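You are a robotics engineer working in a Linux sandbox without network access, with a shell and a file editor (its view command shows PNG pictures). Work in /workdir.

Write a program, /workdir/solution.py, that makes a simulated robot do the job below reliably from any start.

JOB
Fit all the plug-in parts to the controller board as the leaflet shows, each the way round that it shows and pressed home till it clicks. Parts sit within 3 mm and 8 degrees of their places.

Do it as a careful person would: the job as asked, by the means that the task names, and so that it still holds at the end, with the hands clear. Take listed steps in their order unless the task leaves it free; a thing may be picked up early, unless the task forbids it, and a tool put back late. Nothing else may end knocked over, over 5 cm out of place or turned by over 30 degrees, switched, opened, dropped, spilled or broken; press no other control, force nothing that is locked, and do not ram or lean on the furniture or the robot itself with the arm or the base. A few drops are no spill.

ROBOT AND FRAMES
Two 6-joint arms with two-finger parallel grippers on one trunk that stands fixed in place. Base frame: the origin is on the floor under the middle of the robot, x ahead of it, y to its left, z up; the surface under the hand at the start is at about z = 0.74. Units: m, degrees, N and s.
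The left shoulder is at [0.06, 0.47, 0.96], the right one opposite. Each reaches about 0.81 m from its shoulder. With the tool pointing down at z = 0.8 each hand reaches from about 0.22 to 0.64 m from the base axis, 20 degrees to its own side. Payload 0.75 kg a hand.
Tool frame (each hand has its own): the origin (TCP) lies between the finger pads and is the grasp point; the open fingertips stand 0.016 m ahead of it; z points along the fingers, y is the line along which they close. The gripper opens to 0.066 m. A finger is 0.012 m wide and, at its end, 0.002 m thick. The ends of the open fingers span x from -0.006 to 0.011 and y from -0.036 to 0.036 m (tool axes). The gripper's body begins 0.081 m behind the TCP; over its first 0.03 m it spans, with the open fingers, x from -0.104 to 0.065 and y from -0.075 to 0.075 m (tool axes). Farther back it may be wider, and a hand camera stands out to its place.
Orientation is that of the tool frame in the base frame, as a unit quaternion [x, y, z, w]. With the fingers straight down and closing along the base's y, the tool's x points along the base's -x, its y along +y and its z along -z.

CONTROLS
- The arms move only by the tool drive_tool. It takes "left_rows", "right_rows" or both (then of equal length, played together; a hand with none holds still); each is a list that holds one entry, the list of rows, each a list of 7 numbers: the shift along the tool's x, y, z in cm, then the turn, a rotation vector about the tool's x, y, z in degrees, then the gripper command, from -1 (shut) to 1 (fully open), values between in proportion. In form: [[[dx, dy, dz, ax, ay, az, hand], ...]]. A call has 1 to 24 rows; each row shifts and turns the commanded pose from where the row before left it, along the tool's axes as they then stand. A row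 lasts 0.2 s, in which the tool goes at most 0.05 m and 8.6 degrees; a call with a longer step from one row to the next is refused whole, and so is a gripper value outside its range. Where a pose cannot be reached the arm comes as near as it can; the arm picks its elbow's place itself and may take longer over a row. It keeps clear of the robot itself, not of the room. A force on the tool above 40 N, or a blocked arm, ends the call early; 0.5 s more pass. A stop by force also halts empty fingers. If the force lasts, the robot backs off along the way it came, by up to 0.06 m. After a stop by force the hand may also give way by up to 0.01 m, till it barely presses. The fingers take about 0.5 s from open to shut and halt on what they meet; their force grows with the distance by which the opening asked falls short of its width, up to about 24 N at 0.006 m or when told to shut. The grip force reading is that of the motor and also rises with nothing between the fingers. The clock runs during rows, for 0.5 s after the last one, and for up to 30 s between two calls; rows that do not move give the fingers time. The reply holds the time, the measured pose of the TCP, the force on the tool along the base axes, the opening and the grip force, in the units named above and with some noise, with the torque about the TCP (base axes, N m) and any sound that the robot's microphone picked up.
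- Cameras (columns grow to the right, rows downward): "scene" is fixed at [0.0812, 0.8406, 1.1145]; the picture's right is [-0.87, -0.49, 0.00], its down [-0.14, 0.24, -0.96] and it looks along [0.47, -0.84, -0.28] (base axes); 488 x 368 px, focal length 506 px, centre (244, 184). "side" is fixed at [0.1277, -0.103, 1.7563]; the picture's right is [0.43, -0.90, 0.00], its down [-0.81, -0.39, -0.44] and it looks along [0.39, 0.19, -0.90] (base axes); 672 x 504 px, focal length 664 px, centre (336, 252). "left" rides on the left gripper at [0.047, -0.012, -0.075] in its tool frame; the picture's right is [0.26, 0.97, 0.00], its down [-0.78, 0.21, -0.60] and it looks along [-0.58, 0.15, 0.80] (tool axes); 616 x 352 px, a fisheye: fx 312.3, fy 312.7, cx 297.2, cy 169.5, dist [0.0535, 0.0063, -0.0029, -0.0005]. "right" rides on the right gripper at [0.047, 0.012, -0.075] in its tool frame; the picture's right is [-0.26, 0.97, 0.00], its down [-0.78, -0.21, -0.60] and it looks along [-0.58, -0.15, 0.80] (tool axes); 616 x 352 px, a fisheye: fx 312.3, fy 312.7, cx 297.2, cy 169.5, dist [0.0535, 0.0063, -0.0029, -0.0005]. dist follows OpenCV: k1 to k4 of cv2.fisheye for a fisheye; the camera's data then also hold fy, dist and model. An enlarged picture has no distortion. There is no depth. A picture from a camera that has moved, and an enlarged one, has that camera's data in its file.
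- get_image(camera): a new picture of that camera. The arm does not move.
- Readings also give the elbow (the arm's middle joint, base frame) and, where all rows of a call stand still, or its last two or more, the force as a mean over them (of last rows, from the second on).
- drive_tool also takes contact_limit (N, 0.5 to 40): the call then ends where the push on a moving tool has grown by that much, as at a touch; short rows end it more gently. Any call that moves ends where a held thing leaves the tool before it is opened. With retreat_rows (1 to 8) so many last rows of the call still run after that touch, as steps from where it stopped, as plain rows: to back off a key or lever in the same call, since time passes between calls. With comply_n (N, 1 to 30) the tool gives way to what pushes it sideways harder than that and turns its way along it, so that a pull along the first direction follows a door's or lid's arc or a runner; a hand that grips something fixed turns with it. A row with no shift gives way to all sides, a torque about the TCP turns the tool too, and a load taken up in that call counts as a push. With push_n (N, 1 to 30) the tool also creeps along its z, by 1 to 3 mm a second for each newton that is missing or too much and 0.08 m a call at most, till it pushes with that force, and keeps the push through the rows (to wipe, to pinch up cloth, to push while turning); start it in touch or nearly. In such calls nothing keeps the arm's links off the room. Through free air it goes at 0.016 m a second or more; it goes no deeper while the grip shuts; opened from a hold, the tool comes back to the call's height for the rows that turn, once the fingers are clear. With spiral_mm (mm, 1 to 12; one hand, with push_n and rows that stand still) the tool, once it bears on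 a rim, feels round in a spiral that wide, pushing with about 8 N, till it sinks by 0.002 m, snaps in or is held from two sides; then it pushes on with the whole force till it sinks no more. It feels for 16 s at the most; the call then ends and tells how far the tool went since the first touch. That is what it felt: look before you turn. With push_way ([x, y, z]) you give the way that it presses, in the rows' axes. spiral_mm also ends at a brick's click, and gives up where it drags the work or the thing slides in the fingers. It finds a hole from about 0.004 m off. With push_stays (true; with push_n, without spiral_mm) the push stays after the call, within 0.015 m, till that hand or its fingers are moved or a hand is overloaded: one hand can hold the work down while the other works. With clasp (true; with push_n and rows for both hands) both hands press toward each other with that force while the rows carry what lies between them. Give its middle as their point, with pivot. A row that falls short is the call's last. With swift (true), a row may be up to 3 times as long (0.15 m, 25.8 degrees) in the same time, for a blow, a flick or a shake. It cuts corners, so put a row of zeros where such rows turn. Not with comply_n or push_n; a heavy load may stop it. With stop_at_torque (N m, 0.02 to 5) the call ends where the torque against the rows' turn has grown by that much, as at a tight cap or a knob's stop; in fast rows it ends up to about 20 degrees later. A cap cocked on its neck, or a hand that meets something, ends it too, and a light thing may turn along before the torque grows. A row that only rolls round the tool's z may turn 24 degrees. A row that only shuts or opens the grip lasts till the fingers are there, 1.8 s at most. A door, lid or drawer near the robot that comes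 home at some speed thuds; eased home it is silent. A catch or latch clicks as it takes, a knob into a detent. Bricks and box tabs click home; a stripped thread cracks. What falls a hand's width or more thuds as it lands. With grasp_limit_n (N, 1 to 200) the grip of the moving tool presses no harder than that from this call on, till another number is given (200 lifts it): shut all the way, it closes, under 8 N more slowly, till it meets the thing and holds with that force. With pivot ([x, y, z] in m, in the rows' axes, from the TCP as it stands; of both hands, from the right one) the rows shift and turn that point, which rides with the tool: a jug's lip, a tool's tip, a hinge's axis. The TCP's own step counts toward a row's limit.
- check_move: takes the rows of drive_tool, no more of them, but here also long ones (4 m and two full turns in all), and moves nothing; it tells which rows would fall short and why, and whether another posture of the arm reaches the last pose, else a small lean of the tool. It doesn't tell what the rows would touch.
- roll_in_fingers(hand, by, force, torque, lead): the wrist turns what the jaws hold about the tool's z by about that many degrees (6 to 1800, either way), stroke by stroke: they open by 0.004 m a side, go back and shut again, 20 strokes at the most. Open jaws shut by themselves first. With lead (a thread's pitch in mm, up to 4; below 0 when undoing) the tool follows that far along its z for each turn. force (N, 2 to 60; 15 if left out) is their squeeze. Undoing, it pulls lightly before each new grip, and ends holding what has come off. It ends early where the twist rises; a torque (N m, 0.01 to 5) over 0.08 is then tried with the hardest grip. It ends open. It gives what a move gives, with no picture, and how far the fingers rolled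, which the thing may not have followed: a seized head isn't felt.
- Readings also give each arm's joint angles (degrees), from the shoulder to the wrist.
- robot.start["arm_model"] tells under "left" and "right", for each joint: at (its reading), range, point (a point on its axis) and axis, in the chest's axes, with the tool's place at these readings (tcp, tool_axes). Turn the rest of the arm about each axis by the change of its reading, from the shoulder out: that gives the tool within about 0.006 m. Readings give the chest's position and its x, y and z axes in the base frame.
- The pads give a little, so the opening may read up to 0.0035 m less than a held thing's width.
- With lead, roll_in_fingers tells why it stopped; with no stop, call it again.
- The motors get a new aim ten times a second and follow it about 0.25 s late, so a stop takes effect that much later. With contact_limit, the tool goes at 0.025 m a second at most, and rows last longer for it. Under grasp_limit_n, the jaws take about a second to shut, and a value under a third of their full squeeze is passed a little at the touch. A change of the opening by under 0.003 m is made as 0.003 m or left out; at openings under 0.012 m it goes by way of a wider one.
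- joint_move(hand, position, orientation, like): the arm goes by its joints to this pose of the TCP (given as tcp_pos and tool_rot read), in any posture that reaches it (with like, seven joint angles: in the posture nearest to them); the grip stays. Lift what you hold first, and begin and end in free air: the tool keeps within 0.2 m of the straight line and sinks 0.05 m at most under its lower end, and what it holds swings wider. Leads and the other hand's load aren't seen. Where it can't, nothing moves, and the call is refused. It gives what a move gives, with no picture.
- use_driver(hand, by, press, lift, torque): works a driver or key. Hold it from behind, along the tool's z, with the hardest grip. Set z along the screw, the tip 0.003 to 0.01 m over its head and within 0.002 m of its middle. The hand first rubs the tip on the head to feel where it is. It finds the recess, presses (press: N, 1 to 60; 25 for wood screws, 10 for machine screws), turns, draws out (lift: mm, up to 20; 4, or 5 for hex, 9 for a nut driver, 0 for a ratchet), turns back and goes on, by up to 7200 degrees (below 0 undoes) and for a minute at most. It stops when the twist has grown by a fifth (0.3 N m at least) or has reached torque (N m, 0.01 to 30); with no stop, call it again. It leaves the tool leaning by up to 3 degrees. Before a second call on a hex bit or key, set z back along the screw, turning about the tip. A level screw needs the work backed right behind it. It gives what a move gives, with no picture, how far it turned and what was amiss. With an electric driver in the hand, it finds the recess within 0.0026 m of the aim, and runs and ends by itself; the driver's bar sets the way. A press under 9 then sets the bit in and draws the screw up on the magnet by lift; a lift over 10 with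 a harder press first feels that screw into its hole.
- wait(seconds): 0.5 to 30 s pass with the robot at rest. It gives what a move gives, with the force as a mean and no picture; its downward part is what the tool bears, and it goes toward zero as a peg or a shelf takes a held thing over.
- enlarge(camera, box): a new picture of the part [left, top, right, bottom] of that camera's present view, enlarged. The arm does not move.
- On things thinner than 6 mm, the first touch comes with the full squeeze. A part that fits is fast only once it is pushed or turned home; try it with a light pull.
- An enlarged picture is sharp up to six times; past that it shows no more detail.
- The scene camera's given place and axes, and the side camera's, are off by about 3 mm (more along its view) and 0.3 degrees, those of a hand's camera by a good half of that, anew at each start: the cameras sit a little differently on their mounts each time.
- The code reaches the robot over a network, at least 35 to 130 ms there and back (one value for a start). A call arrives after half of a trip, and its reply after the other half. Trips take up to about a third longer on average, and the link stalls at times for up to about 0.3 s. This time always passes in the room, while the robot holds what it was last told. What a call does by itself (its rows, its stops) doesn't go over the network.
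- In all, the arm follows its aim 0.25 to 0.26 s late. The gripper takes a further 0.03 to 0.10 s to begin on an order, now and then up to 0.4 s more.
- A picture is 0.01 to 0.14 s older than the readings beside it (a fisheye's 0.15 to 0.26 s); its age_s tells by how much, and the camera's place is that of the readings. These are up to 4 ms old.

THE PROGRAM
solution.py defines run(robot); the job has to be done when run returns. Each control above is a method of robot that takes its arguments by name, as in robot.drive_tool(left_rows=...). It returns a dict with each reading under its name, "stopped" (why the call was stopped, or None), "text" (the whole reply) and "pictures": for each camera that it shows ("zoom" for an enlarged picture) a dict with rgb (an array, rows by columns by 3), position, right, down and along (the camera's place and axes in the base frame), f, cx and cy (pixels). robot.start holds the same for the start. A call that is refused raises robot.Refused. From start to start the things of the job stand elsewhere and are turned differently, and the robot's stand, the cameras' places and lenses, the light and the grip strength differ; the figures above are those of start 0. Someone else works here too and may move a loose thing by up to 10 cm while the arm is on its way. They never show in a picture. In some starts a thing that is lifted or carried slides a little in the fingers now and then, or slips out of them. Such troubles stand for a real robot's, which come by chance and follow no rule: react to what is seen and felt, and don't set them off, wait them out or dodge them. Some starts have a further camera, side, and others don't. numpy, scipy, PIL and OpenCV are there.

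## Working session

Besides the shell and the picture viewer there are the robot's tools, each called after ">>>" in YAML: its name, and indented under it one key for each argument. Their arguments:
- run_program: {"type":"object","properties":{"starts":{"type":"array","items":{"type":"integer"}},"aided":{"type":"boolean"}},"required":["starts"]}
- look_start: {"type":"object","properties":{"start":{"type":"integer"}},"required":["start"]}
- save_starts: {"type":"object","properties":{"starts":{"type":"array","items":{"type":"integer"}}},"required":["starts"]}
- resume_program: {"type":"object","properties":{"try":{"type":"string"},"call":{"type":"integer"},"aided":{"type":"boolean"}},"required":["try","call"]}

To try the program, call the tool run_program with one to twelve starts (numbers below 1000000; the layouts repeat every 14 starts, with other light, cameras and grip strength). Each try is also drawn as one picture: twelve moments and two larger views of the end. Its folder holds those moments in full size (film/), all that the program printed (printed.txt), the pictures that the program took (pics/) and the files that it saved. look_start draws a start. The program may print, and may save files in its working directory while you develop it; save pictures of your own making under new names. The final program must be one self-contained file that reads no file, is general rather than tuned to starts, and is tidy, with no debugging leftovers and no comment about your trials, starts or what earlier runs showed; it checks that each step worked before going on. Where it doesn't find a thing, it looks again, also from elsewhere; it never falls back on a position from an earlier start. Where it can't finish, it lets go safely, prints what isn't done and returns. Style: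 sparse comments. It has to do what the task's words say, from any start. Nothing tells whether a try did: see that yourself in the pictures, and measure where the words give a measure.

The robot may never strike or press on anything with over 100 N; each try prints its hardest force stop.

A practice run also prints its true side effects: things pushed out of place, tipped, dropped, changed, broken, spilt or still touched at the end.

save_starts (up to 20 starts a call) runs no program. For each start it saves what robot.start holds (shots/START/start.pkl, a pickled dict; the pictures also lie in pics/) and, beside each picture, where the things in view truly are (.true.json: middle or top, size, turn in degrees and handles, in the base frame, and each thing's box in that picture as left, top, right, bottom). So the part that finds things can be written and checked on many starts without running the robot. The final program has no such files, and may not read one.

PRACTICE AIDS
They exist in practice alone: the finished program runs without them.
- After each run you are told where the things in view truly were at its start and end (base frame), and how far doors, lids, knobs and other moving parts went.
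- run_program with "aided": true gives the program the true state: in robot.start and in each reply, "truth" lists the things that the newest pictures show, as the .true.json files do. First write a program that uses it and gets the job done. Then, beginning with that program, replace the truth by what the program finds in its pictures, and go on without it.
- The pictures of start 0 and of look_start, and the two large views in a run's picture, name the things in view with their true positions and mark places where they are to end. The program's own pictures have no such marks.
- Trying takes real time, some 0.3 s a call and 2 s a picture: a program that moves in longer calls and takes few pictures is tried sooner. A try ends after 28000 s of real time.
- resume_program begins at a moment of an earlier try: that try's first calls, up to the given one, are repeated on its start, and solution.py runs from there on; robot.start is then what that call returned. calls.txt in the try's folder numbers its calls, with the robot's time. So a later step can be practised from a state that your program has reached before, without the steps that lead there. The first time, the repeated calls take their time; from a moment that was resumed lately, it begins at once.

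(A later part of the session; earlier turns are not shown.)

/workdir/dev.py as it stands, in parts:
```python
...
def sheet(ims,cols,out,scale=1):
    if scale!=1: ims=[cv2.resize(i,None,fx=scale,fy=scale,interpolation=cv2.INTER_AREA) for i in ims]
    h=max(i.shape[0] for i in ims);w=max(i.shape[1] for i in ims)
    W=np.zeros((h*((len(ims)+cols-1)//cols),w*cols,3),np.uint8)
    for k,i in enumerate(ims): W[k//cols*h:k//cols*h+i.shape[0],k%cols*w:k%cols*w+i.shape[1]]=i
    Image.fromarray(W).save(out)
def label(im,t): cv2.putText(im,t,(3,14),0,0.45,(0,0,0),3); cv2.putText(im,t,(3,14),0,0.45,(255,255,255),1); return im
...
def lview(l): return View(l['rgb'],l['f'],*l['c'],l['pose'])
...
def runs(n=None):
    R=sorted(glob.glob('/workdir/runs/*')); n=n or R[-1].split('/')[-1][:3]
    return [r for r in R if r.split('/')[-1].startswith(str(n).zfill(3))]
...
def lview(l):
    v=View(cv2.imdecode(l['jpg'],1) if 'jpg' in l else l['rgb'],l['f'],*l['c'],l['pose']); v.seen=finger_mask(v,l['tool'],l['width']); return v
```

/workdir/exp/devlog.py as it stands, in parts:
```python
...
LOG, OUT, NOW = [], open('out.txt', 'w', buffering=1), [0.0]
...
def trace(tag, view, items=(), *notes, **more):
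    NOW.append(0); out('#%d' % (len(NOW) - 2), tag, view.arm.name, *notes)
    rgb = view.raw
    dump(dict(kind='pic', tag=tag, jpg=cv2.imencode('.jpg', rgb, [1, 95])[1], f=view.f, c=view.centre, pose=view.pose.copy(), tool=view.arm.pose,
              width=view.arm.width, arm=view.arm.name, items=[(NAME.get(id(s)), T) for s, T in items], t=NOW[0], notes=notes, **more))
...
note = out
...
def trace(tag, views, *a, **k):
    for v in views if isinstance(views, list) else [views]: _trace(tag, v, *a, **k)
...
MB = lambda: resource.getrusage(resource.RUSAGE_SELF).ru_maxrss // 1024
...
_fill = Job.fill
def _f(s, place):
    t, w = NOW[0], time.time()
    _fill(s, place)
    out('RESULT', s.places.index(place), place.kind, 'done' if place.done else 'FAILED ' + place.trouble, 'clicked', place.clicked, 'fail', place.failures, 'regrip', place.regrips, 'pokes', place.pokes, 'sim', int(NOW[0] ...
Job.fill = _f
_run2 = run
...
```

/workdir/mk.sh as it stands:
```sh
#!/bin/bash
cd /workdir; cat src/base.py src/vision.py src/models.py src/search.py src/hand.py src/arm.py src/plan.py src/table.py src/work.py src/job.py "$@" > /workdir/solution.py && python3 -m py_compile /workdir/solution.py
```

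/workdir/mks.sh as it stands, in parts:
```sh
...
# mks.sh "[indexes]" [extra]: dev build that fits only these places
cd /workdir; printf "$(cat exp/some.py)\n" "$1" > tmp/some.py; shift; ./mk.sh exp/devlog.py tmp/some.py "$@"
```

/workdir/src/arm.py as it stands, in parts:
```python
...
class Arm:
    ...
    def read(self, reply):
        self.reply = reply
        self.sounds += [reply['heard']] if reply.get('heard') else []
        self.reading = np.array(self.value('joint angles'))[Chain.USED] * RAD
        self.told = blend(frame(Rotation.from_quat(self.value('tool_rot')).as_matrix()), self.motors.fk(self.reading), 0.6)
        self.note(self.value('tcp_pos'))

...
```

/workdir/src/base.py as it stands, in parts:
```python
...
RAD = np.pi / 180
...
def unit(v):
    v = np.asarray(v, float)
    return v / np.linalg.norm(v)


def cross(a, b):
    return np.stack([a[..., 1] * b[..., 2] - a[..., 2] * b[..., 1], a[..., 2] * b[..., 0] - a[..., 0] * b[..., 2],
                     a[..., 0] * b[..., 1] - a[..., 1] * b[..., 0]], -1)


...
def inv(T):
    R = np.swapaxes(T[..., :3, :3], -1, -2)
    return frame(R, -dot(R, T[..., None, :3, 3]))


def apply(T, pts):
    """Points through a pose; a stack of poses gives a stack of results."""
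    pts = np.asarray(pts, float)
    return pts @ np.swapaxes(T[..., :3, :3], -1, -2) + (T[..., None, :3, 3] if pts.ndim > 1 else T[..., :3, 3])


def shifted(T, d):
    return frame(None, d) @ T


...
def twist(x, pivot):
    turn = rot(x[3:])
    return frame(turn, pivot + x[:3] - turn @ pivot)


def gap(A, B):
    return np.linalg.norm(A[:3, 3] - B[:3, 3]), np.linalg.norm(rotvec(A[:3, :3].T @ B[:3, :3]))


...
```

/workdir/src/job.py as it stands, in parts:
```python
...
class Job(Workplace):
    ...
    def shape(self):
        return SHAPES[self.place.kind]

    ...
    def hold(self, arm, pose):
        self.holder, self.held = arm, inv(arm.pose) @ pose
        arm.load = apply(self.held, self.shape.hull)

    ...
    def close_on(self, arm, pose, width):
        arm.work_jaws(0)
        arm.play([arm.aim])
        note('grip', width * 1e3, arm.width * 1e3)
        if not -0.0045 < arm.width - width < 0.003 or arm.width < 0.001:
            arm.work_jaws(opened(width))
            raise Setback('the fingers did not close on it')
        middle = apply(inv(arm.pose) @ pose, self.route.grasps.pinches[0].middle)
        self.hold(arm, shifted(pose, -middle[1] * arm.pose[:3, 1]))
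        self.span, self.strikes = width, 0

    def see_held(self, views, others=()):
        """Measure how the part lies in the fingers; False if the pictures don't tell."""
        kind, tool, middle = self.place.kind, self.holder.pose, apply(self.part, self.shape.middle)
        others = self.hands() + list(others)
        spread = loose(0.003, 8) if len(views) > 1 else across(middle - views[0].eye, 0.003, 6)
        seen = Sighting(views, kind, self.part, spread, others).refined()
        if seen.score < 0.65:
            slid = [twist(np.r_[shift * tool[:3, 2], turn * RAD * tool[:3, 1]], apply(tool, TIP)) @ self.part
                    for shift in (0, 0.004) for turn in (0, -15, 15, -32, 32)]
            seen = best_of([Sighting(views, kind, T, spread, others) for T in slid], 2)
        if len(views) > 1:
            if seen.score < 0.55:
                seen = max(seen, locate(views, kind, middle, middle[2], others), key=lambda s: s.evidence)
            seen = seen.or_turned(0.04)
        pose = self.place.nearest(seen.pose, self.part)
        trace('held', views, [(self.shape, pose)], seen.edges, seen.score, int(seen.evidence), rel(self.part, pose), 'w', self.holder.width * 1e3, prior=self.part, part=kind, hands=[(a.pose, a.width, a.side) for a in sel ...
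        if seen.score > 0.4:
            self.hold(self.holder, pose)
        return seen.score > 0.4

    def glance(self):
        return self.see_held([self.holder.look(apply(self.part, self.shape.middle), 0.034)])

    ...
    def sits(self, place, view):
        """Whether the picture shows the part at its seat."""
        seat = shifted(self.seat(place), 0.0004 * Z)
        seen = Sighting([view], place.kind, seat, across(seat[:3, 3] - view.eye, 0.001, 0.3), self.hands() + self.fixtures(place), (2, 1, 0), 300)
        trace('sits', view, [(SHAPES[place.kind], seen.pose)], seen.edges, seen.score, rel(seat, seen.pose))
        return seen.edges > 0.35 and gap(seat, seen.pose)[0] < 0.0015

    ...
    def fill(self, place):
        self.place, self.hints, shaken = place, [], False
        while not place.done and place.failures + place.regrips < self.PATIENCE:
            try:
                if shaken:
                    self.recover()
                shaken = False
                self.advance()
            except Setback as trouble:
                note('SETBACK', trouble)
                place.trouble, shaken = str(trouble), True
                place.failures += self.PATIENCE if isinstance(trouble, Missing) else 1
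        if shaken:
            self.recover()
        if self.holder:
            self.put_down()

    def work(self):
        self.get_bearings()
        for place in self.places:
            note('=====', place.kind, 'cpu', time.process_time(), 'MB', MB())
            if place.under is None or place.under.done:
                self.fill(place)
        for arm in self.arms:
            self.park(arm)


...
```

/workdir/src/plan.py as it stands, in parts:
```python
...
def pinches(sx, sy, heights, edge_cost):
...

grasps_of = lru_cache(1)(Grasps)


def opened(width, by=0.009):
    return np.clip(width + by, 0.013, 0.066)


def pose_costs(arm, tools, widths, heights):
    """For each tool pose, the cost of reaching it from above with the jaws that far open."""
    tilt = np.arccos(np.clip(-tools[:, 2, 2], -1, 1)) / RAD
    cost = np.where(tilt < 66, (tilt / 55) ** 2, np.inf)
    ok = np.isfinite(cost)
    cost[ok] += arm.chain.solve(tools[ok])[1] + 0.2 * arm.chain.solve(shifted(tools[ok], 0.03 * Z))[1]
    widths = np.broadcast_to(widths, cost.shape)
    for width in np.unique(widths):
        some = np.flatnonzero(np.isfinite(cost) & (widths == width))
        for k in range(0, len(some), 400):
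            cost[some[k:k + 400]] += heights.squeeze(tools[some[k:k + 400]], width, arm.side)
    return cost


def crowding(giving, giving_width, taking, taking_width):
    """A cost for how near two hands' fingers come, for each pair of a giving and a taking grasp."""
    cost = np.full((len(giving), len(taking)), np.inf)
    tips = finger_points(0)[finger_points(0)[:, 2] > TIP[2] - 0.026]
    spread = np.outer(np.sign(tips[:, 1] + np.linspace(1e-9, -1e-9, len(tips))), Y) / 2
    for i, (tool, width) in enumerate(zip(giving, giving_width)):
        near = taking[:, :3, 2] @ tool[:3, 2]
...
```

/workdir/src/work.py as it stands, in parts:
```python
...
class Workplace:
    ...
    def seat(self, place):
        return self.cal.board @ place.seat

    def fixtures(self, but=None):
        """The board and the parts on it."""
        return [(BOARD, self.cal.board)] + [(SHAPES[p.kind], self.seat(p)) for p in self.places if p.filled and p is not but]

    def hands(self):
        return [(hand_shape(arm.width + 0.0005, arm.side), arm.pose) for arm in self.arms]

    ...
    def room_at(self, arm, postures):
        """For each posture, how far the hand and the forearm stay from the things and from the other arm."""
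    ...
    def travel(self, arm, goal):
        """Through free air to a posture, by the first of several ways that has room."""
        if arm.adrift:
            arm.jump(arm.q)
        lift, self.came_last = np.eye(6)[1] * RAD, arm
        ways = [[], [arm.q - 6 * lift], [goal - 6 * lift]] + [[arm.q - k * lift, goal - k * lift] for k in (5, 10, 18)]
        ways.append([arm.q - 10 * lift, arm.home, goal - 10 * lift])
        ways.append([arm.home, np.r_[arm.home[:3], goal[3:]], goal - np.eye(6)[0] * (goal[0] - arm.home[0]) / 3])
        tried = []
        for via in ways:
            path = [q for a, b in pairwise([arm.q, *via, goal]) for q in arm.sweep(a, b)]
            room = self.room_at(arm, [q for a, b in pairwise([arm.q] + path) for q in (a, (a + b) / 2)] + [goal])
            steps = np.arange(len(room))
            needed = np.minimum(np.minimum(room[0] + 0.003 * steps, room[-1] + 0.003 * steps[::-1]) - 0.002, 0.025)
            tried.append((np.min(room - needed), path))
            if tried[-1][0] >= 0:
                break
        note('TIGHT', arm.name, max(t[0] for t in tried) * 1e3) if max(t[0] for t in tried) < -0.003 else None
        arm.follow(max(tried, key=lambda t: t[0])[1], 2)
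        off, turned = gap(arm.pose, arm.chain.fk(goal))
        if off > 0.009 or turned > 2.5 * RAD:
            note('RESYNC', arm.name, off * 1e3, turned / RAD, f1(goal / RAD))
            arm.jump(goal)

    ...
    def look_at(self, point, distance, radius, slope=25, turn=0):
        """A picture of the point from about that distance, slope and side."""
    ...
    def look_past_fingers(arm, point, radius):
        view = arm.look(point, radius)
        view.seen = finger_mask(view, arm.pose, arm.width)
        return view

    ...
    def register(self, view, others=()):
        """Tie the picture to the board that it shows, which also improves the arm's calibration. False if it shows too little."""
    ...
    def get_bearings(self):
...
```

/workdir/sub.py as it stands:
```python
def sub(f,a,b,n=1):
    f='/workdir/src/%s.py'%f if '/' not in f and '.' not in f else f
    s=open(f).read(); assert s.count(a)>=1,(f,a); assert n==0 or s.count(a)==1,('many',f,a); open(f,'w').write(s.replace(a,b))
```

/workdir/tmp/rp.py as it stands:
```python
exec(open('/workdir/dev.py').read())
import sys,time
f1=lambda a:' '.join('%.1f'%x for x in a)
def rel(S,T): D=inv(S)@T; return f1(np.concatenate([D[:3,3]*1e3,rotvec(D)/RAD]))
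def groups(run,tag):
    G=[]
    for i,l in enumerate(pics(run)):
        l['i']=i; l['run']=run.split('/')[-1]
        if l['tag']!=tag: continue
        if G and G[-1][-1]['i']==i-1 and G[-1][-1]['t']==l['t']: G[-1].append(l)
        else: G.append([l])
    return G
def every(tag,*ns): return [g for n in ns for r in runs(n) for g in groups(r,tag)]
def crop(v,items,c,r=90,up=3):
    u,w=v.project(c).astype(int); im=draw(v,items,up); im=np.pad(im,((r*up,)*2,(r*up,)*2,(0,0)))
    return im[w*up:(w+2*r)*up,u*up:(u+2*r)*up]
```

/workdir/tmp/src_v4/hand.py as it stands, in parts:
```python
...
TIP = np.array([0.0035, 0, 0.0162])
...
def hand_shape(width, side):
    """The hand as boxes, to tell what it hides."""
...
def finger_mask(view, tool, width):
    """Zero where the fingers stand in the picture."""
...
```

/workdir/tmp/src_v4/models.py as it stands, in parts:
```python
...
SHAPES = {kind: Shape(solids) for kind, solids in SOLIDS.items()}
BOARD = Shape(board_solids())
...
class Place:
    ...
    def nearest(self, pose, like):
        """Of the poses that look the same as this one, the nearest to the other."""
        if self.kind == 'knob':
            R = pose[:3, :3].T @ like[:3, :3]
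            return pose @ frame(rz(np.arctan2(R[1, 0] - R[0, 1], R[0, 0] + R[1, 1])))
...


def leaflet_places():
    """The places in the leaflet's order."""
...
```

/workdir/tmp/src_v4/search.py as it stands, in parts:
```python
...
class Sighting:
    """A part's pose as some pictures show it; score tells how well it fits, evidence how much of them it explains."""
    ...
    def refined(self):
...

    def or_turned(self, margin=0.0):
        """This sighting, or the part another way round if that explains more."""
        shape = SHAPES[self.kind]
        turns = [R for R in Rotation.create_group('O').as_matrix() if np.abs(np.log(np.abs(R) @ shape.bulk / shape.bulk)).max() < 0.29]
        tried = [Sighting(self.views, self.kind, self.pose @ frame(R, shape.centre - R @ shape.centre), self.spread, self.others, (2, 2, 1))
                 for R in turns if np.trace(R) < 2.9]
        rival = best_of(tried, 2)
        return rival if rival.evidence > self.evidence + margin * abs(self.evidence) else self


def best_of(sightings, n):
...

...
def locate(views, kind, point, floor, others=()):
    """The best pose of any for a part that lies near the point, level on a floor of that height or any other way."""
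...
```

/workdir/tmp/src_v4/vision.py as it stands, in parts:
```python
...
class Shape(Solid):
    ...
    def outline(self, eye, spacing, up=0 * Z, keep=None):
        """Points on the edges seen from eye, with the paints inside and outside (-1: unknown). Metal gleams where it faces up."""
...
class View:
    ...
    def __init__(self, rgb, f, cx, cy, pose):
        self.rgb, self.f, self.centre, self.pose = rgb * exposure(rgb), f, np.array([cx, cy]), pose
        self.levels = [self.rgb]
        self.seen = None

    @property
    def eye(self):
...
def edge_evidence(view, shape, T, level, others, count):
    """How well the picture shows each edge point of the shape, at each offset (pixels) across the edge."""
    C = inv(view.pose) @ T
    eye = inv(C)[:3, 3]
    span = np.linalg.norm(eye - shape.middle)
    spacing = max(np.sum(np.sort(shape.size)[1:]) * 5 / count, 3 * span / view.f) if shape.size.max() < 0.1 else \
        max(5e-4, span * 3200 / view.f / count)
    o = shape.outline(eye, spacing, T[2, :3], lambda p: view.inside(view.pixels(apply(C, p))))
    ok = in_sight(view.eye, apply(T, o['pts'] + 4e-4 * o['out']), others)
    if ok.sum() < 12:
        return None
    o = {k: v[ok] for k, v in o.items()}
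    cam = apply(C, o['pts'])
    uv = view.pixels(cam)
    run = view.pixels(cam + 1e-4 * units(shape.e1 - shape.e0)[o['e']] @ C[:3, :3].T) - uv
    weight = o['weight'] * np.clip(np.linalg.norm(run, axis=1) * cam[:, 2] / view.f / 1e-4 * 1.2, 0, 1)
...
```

```bash
cd /workdir && cat > tmp/ed2.py <<'E'
from sub import sub
s=open('src/job.py').read()
a=s.index("    def see_held("); b=s.index("    def glance(")
s=s[:a]+'''    def see_held(self, views, others=()):
        """Measure how the part lies in the fingers; False if the pictures don't tell."""
        seen = locate_held(views, self.place.kind, self.holder.pose, self.held, self.hands() + list(others))
        pose = self.place.nearest(seen.pose, self.part)
        trace('held', views, [(self.shape, pose)], seen.edges, seen.score, int(seen.evidence), rel(self.part, pose), 'w', self.holder.width * 1e3, prior=self.part, part=self.place.kind, hands=[(a.pose, a.width, a.side) for a in self.arms], board=self.cal.board, holder=self.arms.index(self.holder), filled=[k for k, p in enumerate(self.places) if p.filled])
        if seen.score > 0.4:
            self.hold(self.holder, pose)
        return seen.score > 0.4

'''+s[b:]
s=s.replace("""        middle = apply(inv(arm.pose) @ pose, self.route.grasps.pinches[0].middle)
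        self.hold(arm, shifted(pose, -middle[1] * arm.pose[:3, 1]))
""","""        self.hold(arm, arm.pose @ squared_up(self.place.kind, inv(arm.pose) @ pose))
""")
open('src/job.py','w').write(s)
sub('search', """        rival = best_of(tried, 2)
        return rival if rival.evidence > self.evidence + margin * abs(self.evidence) else self
""", """        return self.unless(best_of(tried, 2), margin)
""")
sub('search', """    def or_turned(self, margin=0.0):
""", """    def unless(self, rival, margin):
        return rival if rival.evidence > self.evidence + margin * abs(self.evidence) else self

    def or_turned(self, margin=0.0):
""")
sub('plan', """grasps_of = lru_cache(1)(Grasps)

""", '''grasps_of = lru_cache(1)(Grasps)


def squared_up(kind, held):
    """The pose in the tool's axes that the pads bring a part to, from near this one."""
    middle, way = SHAPES[kind].centre * Z, held[1, :3]
    axis = unit(way * (X + Y) * (np.abs(way) > 0.17 * (kind != 'knob')) + 1e-9)
    if axis @ way < np.cos(15 * RAD):
        return held
    held = held @ twist(np.r_[0, 0, 0, cross(axis, way)], middle)
    return shifted(held, -apply(held, middle)[1] * Y)


def locate_held(views, kind, tool, held, others):
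    """A sighting of a part in the fingers, which may have slid or swung between the pads."""
    part, both = tool @ squared_up(kind, held), len(views) > 1
    spread = np.kron(np.eye(2), tool[:3, :3]) * np.r_[np.array([1 + 2 * both, 0.7, 1 + 2 * both]) / 1000, np.array([2, 7, 2]) * RAD]
    seen = Sighting(views, kind, part, spread, others).refined()
    if seen.score < 0.75:
        slid = [twist(np.r_[shift * tool[:3, 2], turn * RAD * tool[:3, 1]], apply(tool, TIP)) @ part
                for shift in (0, 0.004) for turn in (0, -15, 15, -32, 32)]
        seen = seen.unless(best_of([Sighting(views, kind, T, spread, others) for T in slid], 2), 0.15)
    if both and seen.score < 0.55:
        seen = seen.unless(locate(views, kind, seen.middle, seen.middle[2], others), 0.3)
    return seen.or_turned(0.04) if both else seen

''')
E
python3 tmp/ed2.py && cat > tmp/h3.py <<'E'
exec(open('/workdir/tmp/rp.py').read())
kinds=sys.argv[1]
for r in runs(28)+runs(29):
  held=None
  for g in groups(r,'held'):
    l=g[0]
    if l['part'][:4] not in kinds or 'hands' not in l: continue
    tool=l['tool']; old=inv(tool)@l['items'][0][1]; prior=inv(tool)@l['prior']
    if held is None or gap(prior,last)[0]>1e-5: held=prior
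    last=old
    others=[(hand_shape(w+0.0005,s),T) for T,w,s in l['hands']]+([(BOARD,l['board'])] if len(g)>1 else [])
    t=time.time(); s=locate_held([lview(x) for x in g],l['part'],tool,held,others); new=inv(tool)@s.pose; G=inv(new)
    print(r[-6:],l['i'],len(g),'tip',f1(apply(G,TIP-0.003*Z)*1e3),'y',np.round(G[:3,1],2),'%.2f/%.2f %d/%d'%(s.score,l['notes'][1],s.evidence,l['notes'][2]),'step',rel(held,new),'| vs old',rel(old,new),'%.1fs'%(time.time()-t))
    held=new
E
python3 tmp/h3.py "heat plug red" | cut -c1-170
```

```text
start0 47 1 tip -0.0 -0.5 8.7 y [ 1.   -0.02 -0.04] 0.79/0.87 50/56 step 0.4 0.4 1.8 -0.3 -2.5 1.3 | vs old -0.2 0.6 1.7 1.5 0.5 0.5 0.1s
start0 48 2 tip -0.3 0.6 8.0 y [-1.    0.03 -0.  ] 0.79/0.86 86/114 step -0.2 7.2 6.2 0.2 -100.4 148.4 | vs old -1.9 7.5 7.7 -7.8 104.6 -139.5 0.8s
start0 50 2 tip -0.1 0.1 6.6 y [-1.    0.03  0.04] 0.66/0.65 84/64 step 0.2 4.2 2.5 34.2 -3.3 -0.9 | vs old -2.0 5.1 3.3 -15.8 50.6 -154.8 1.3s
start0 52 2 tip -0.0 0.6 9.3 y [-1.    0.01 -0.04] 0.82/0.72 105/86 step -0.7 4.8 -1.4 34.4 4.0 -1.0 | vs old -0.8 6.8 2.7 -1.1 48.3 -164.9 1.0s
start0 54 2 tip -0.1 0.3 8.6 y [-1.    0.01 -0.06] 0.78/0.66 61/50 step -0.0 0.4 0.7 0.3 0.7 0.0 | vs old -0.2 -3.0 9.7 -7.6 -42.0 -161.8 0.6s
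start0 56 2 tip 0.4 0.5 8.7 y [-1.   -0.   -0.03] 0.85/0.60 104/46 step -0.3 -0.3 -0.1 -0.5 -1.4 -0.7 | vs old -0.5 1.7 10.6 -18.1 4.2 -168.2 0.6s
start0 58 1 tip 0.1 0.3 8.4 y [-1.    0.02 -0.03] 0.65/0.74 42/57 step 0.3 0.2 0.4 -0.0 0.3 1.2 | vs old 0.7 0.7 14.6 -13.9 9.9 -177.2 0.3s
start0 63 1 tip -0.0 3.1 11.6 y [1.   0.01 0.01] 0.94/0.84 71/71 step -0.1 -1.6 -0.0 -1.8 0.6 -0.6 | vs old -1.0 -1.4 0.1 -1.5 0.7 -9.1 0.0s
start0 64 2 tip 0.1 2.3 11.2 y [ 1.   -0.01  0.01] 0.88/0.92 133/156 step -0.1 1.0 0.3 0.8 0.0 0.8 | vs old -0.0 -0.1 -0.0 -0.6 0.1 -0.3 0.7s
start0 66 2 tip 0.1 2.3 11.2 y [ 1.   -0.02  0.01] 0.92/0.95 132/156 step 0.0 0.2 -0.1 1.0 -0.2 0.5 | vs old 0.0 -0.2 -0.0 -0.6 -0.1 -0.2 0.7s
start0 68 2 tip -0.1 2.3 11.5 y [ 1.   -0.01  0.01] 0.90/0.96 137/166 step 0.1 -0.2 -0.2 -0.8 0.1 -0.1 | vs old 0.0 -0.1 0.0 -0.0 0.0 -0.3 0.7s
start0 75 1 tip -0.2 -1.2 13.3 y [-1.   -0.01 -0.01] 0.91/0.94 61/74 step 0.1 -0.4 0.4 0.4 0.3 -0.1 | vs old 0.1 -0.0 -0.0 -0.1 -0.3 0.2 0.0s
start0 76 2 tip -0.0 -0.9 13.6 y [-1.   -0.01 -0.01] 0.95/0.98 115/145 step -0.2 -0.8 -0.4 -2.1 0.2 -0.2 | vs old -0.0 -0.1 -0.0 -0.4 0.1 -0.1 0.2s
start0 78 1 tip -1.4 0.1 15.8 y [-0.    1.   -0.02] 0.87/0.85 29/41 step 1.0 0.1 -1.6 0.8 -0.5 -0.5 | vs old 0.6 -0.2 -1.7 0.2 0.7 -0.8 0.0s
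start0 79 1 tip -1.2 0.1 15.4 y [ 0.    1.   -0.01] 0.95/0.91 32/45 step -0.0 -0.0 0.4 -0.1 -0.5 0.3 | vs old 0.4 -0.3 -1.2 0.1 0.8 -0.3 0.0s
start0 84 1 tip 0.2 0.6 14.2 y [ 1.    0.   -0.01] 1.11/1.09 40/68 step -0.1 -0.4 -0.1 -3.9 -0.3 0.0 | vs old -0.1 -1.1 -0.1 -3.1 0.4 0.1 0.0s
start0 85 2 tip 0.3 0.1 14.1 y [ 1.    0.01 -0.  ] 0.67/0.72 59/85 step -0.2 1.6 0.2 4.9 0.3 -0.3 | vs old -0.0 0.0 0.0 0.1 0.3 -0.1 0.5s
start5 33 1 tip 0.3 0.3 10.9 y [ 1. -0. -0.] 0.83/0.98 49/56 step -0.2 -0.1 0.6 -0.0 -0.2 0.3 | vs old -0.1 0.4 0.6 1.3 0.3 0.3 0.0s
start5 34 2 tip 1.3 1.0 10.5 y [ 1.    0.08 -0.03] 0.56/0.88 43/115 step -0.9 -1.5 0.6 -5.6 -1.5 -5.0 | vs old -1.0 -1.0 0.1 -5.0 -1.5 -5.0 1.2s
start5 41 1 tip -0.0 -6.0 16.5 y [-1.   -0.01 -0.  ] 1.06/1.10 84/105 step -0.1 1.3 -0.6 -3.6 0.6 -0.1 | vs old -0.1 1.5 -0.6 -2.6 -0.1 -1.2 0.0s
start5 42 1 tip -0.0 -4.1 16.1 y [-1.    0.01 -0.01] 0.76/0.76 49/60 step -0.2 -0.7 0.8 4.4 0.3 1.2 | vs old 0.0 0.4 -0.2 -0.4 -0.1 -0.6 0.0s
start5 51 1 tip 0.1 -3.4 13.4 y [ 1.    0.02 -0.01] 0.90/0.88 60/73 step -0.0 1.5 0.0 -1.4 -0.2 -0.8 | vs old 0.2 1.2 -0.5 -2.2 -0.0 0.1 0.0s
start5 52 2 tip 0.3 -1.8 13.2 y [1.   0.01 0.  ] 0.94/0.96 124/157 step -0.4 -1.3 0.2 1.3 0.8 0.2 | vs old -0.0 -0.0 -0.0 -0.1 -0.1 0.2 0.3s
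start5 54 1 tip 2.9 -0.3 16.9 y [-0.01 -1.    0.  ] 0.95/0.86 23/32 step -0.8 0.2 -0.3 -0.2 3.5 0.3 | vs old -0.2 -0.4 -0.3 -1.4 0.7 0.2 0.0s
start5 55 2 tip -3.1 0.1 16.2 y [0.01 1.   0.  ] 0.78/0.75 54/66 step 0.8 -0.1 0.6 -5.2 -0.3 179.6 | vs old 0.2 0.1 -0.1 0.3 -0.5 -0.2 0.2s
start5 57 1 tip -2.9 0.3 16.6 y [-0.  1.  0.] 0.98/0.96 24/39 step 0.5 -0.2 -0.3 0.2 -2.3 -0.5 | vs old 2.5 0.7 -0.2 2.2 -7.5 0.6 0.0s
start5 62 1 tip -0.4 -0.9 14.2 y [-1.  0.  0.] 0.84/0.81 38/53 step 0.4 0.3 -0.3 0.2 -0.1 0.1 | vs old -0.1 0.0 -0.3 -0.2 0.2 0.1 0.0s
start5 63 2 tip 0.0 -1.2 14.2 y [-1.  0. -0.] 0.71/0.75 74/99 step -0.4 0.5 0.0 0.8 0.1 0.0 | vs old -0.0 0.1 -0.0 0.3 -0.0 0.1 0.6s
start6 39 1 tip 0.2 -0.9 10.1 y [0.6  0.8  0.05] 0.74/0.82 71/65 step -1.9 1.5 -0.1 3.2 9.7 1.3 | vs old -0.9 0.9 0.0 0.7 2.4 3.4 0.3s
start6 40 2 tip 0.0 -0.8 9.0 y [ 0.59  0.8  -0.01] 0.93/0.93 214/170 step 1.7 -0.6 1.2 -2.9 -9.9 -0.8 | vs old 0.3 -0.3 0.1 -0.2 -1.0 -0.1 0.8s
start6 47 1 tip -0.3 -2.5 17.0 y [ 1.  0. -0.] 0.93/0.95 52/70 step 0.4 -0.2 -0.2 0.3 -0.4 -0.0 | vs old 0.0 0.0 -0.1 -0.1 -0.0 -0.0 0.0s
start6 48 1 tip -0.4 -2.8 17.2 y [ 1.    0.   -0.01] 1.00/1.02 59/80 step 0.3 0.2 -0.2 -0.2 -0.4 -0.1 | vs old 0.1 0.0 -0.4 -0.3 -0.2 -0.1 0.0s
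```

```bash
cd /workdir && cat > tmp/h4.py <<'E'
exec(open('/workdir/tmp/rp.py').read())
ims=[]
for r,i in ((runs(29)[0],47),(runs(29)[0],48),(runs(29)[1],34),(runs(29)[2],40),(runs(29)[0],64)):
  for g in groups(r,'held'):
    if g[0]['i']!=i: continue
    for l in g:
      v=lview(l); T=l['items'][0][1]; c=apply(T,SHAPES['heat sink'].middle)
      ims.append(label(crop(v,[],c,85,2),'%s %d'%(r[-6:],l['i'])))
sheet(ims,5,'/workdir/tmp/a.png',1)
E
python3 tmp/h4.py
```

```text
(no output)
```

View /workdir/tmp/a.png

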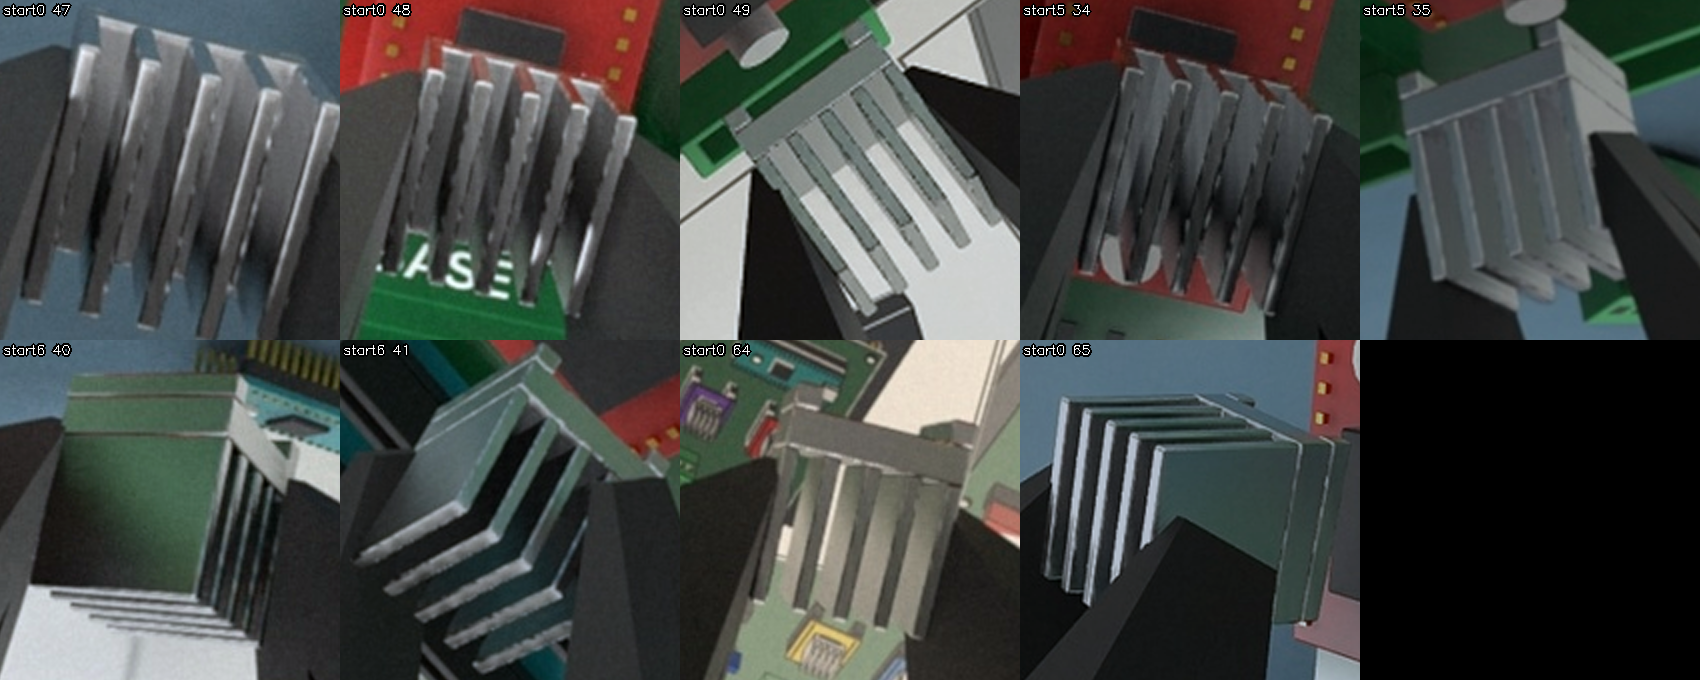

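```bash
cd /workdir && cat > tmp/ed3.py <<'E'
from sub import sub
sub('vision', "        self.seen = None\n", "        self.seen, self.sky = None, 0\n")
sub('vision', "o = shape.outline(eye, spacing, T[2, :3], ", "o = shape.outline(eye, spacing, view.sky * T[2, :3], ")
sub('work', "        view.seen = finger_mask(view, arm.pose, arm.width)\n", "        view.seen, view.sky = finger_mask(view, arm.pose, arm.width), 1\n")
sub('plan', "seen.or_turned(0.04) if both", "seen.or_turned(0.25 if kind == 'heat sink' else 0.04) if both")
sub('/workdir/dev.py', "v.seen=finger_mask(v,l['tool'],l['width']); return v", "v.seen,v.sky=(finger_mask(v,l['tool'],l['width']),1) if l['tag'] not in ('held','hover','sits') else (None,0); return v")
sub('/workdir/tmp/h3.py', "    t=time.time();", "    if len(g)>1: others+=[(SHAPES[p.kind],l['board']@p.seat) for k,p in enumerate(leaflet_places()) if k in l.get('filled',[0] if 'heat' in l['part'] else [])]\n    t=time.time();")
E
python3 tmp/ed3.py; python3 tmp/h3.py "heat" | cut -c1-170
```

```text
start0 47 1 tip -0.2 -0.1 10.0 y [ 1.   -0.01 -0.05] 0.88/0.87 58/56 step 0.7 -0.3 0.5 -1.9 -3.1 0.6 | vs old -0.0 0.1 0.4 -0.1 -0.0 -0.1 0.1s
start0 48 2 tip 0.3 -0.0 8.9 y [ 1.   -0.01 -0.04] 1.12/0.86 229/114 step -0.5 0.0 1.1 0.9 0.4 0.3 | vs old -1.0 0.5 0.5 5.0 0.4 7.7 0.8s
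start0 50 2 tip 0.1 -0.5 8.9 y [ 1.   -0.   -0.05] 1.02/0.65 194/64 step 0.2 0.5 -0.0 -0.0 -0.2 -0.7 | vs old -0.8 2.2 -0.4 2.1 2.1 16.5 0.8s
start0 52 2 tip 0.0 -0.6 9.1 y [ 1.   -0.   -0.05] 0.91/0.72 127/86 step 0.1 0.1 -0.2 0.1 -0.0 0.1 | vs old -0.8 6.7 2.8 32.5 0.7 8.1 0.7s
start0 54 2 tip 0.1 -0.3 8.6 y [ 1.   -0.01 -0.06] 0.86/0.66 74/50 step 0.0 -0.4 0.5 -0.3 -0.7 0.5 | vs old -0.2 -2.9 9.7 -29.0 5.2 13.2 0.7s
start0 56 2 tip -0.4 -0.5 8.7 y [ 1.   -0.   -0.04] 0.91/0.60 116/46 step 0.4 0.1 -0.1 -0.1 1.0 -0.5 | vs old -0.4 1.5 10.6 2.3 11.6 11.3 0.8s
start0 58 1 tip -0.1 -0.2 9.3 y [ 1.   -0.01 -0.04] 0.83/0.74 60/57 step -0.3 -0.1 -0.6 0.9 -0.1 0.6 | vs old 0.7 0.7 13.7 6.5 8.6 1.8 0.1s
start0 63 1 tip 0.2 2.5 11.5 y [ 1.   -0.01  0.  ] 0.93/0.84 65/71 step -0.2 -0.6 -0.1 -0.0 0.0 0.5 | vs old -1.0 -0.4 -0.0 0.3 0.1 -8.1 0.0s
start0 64 2 tip 0.1 2.3 11.1 y [ 1.   -0.01  0.01] 0.90/0.92 141/156 step 0.0 0.1 0.4 -0.4 0.6 0.1 | vs old -0.0 0.0 0.0 -0.0 0.1 0.0 0.8s
start0 66 2 tip 0.2 2.2 11.2 y [ 1.   -0.02  0.01] 0.94/0.95 145/156 step -0.0 0.2 -0.1 0.9 -0.0 0.4 | vs old -0.0 -0.1 0.0 -0.2 0.0 -0.0 0.8s
start0 68 2 tip -0.0 2.2 11.5 y [ 1.   -0.02  0.01] 0.94/0.96 151/166 step 0.2 -0.2 -0.2 -1.1 0.1 0.0 | vs old -0.0 0.0 -0.0 0.1 0.1 0.1 0.8s
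start5 33 1 tip 0.2 0.5 11.5 y [ 1.    0.   -0.01] 0.96/0.98 55/56 step -0.1 -0.5 0.1 -1.3 -0.5 -0.0 | vs old -0.0 0.0 0.0 0.0 -0.0 -0.0 0.0s
start5 34 2 tip 0.1 0.8 10.5 y [ 1. -0. -0.] 0.87/0.88 113/115 step 0.0 -0.2 1.0 0.6 0.4 0.3 | vs old -0.0 -0.0 0.0 -0.1 0.0 -0.0 0.8s
start6 39 1 tip -0.7 0.0 10.1 y [0.58 0.81 0.02] 0.85/0.82 69/65 step -0.3 0.4 -0.3 2.7 5.8 -0.2 | vs old 0.8 -0.1 0.0 0.4 -1.6 1.9 0.1s
start6 40 2 tip 0.2 -1.1 9.1 y [ 0.6  0.8 -0. ] 0.94/0.93 172/170 step -0.1 0.8 1.0 -2.1 -5.0 0.9 | vs old -0.0 0.0 0.0 0.2 0.0 -0.0 0.8s
```

```bash
cd /workdir && cat > tmp/ed4.py <<'E'
from sub import sub
sub('job', """    def work(self):
        self.get_bearings()
        for place in self.places:
            note('=====', place.kind, 'cpu', time.process_time(), 'MB', MB())
            if place.under is None or place.under.done:
                self.fill(place)
        for arm in self.arms:
""", """    def review(self):
        \"\"\"Look the board over once more; a part that isn't seen at its seat no longer counts as done.\"\"\"
        unseen = [place for place in self.places if place.done]
        for turn in (-40, 40):
            for x in (-0.065, 0, 0.065):
                point = apply(self.cal.board, [x, 0.005, 0.03])
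                if any(abs(place.seat[0, 3] - x) < 0.035 for place in unseen):
                    view = self.look_at(point, 0.18, 0.08, 20, turn)
                    if self.register(view, self.fixtures()[1:]):
                        unseen = [place for place in unseen if abs(place.seat[0, 3] - x) > 0.05 or not self.sits(place, view)]
        for place in unseen:
            note('UNSEEN', self.places.index(place), place.kind)
            place.done = False

    def fill_all(self):
        for place in self.places:
            if not place.done and (place.under is None or place.under.done):
                note('=====', place.kind, 'cpu', time.process_time(), 'MB', MB())
                self.fill(place)

    def work(self):
        self.get_bearings()
        self.fill_all()
        self.review()
        self.fill_all()
        for arm in self.arms:
""")
sub('job', "        self.place, self.hints, shaken = place, [], False\n", "        self.place, self.hints, shaken = place, [], False\n        place.failures = place.regrips = 0\n")
sub('work', "        note('TIGHT', arm.name, max(t[0] for t in tried) * 1e3) if max(t[0] for t in tried) < -0.003 else None\n",
 "        note('TIGHT', arm.name, max(t[0] for t in tried) * 1e3, 'least', self.room_at(arm, max(tried, key=lambda t: t[0])[1]).min() * 1e3) if max(t[0] for t in tried) < -0.012 else None\n")
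sub('exp/devlog.py', "    t, w = NOW[0], time.time()\n    _fill(s, place)", "    t, w = NOW[0], time.time()\n    place.rounds = getattr(place, 'rounds', 0) + 1\n    if place.rounds > 1 and not place.filled: return\n    _fill(s, place)")
E
python3 tmp/ed4.py && ./mk.sh exp/devlog.py && python3 lint.py; cat > tmp/mon.sh <<'E'
#!/bin/bash
while true; do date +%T; free -m | sed -n 2p; ps -eo rss,pcpu,cmd --sort=-rss | head -4 | cut -c1-110; sleep 300; done
E
chmod +x tmp/mon.sh; (setsid nohup tmp/mon.sh > tmp/mon.txt 2>&1 &)
```

```text
unused: ['LOG', 'os', 'wrap'] [] []
```

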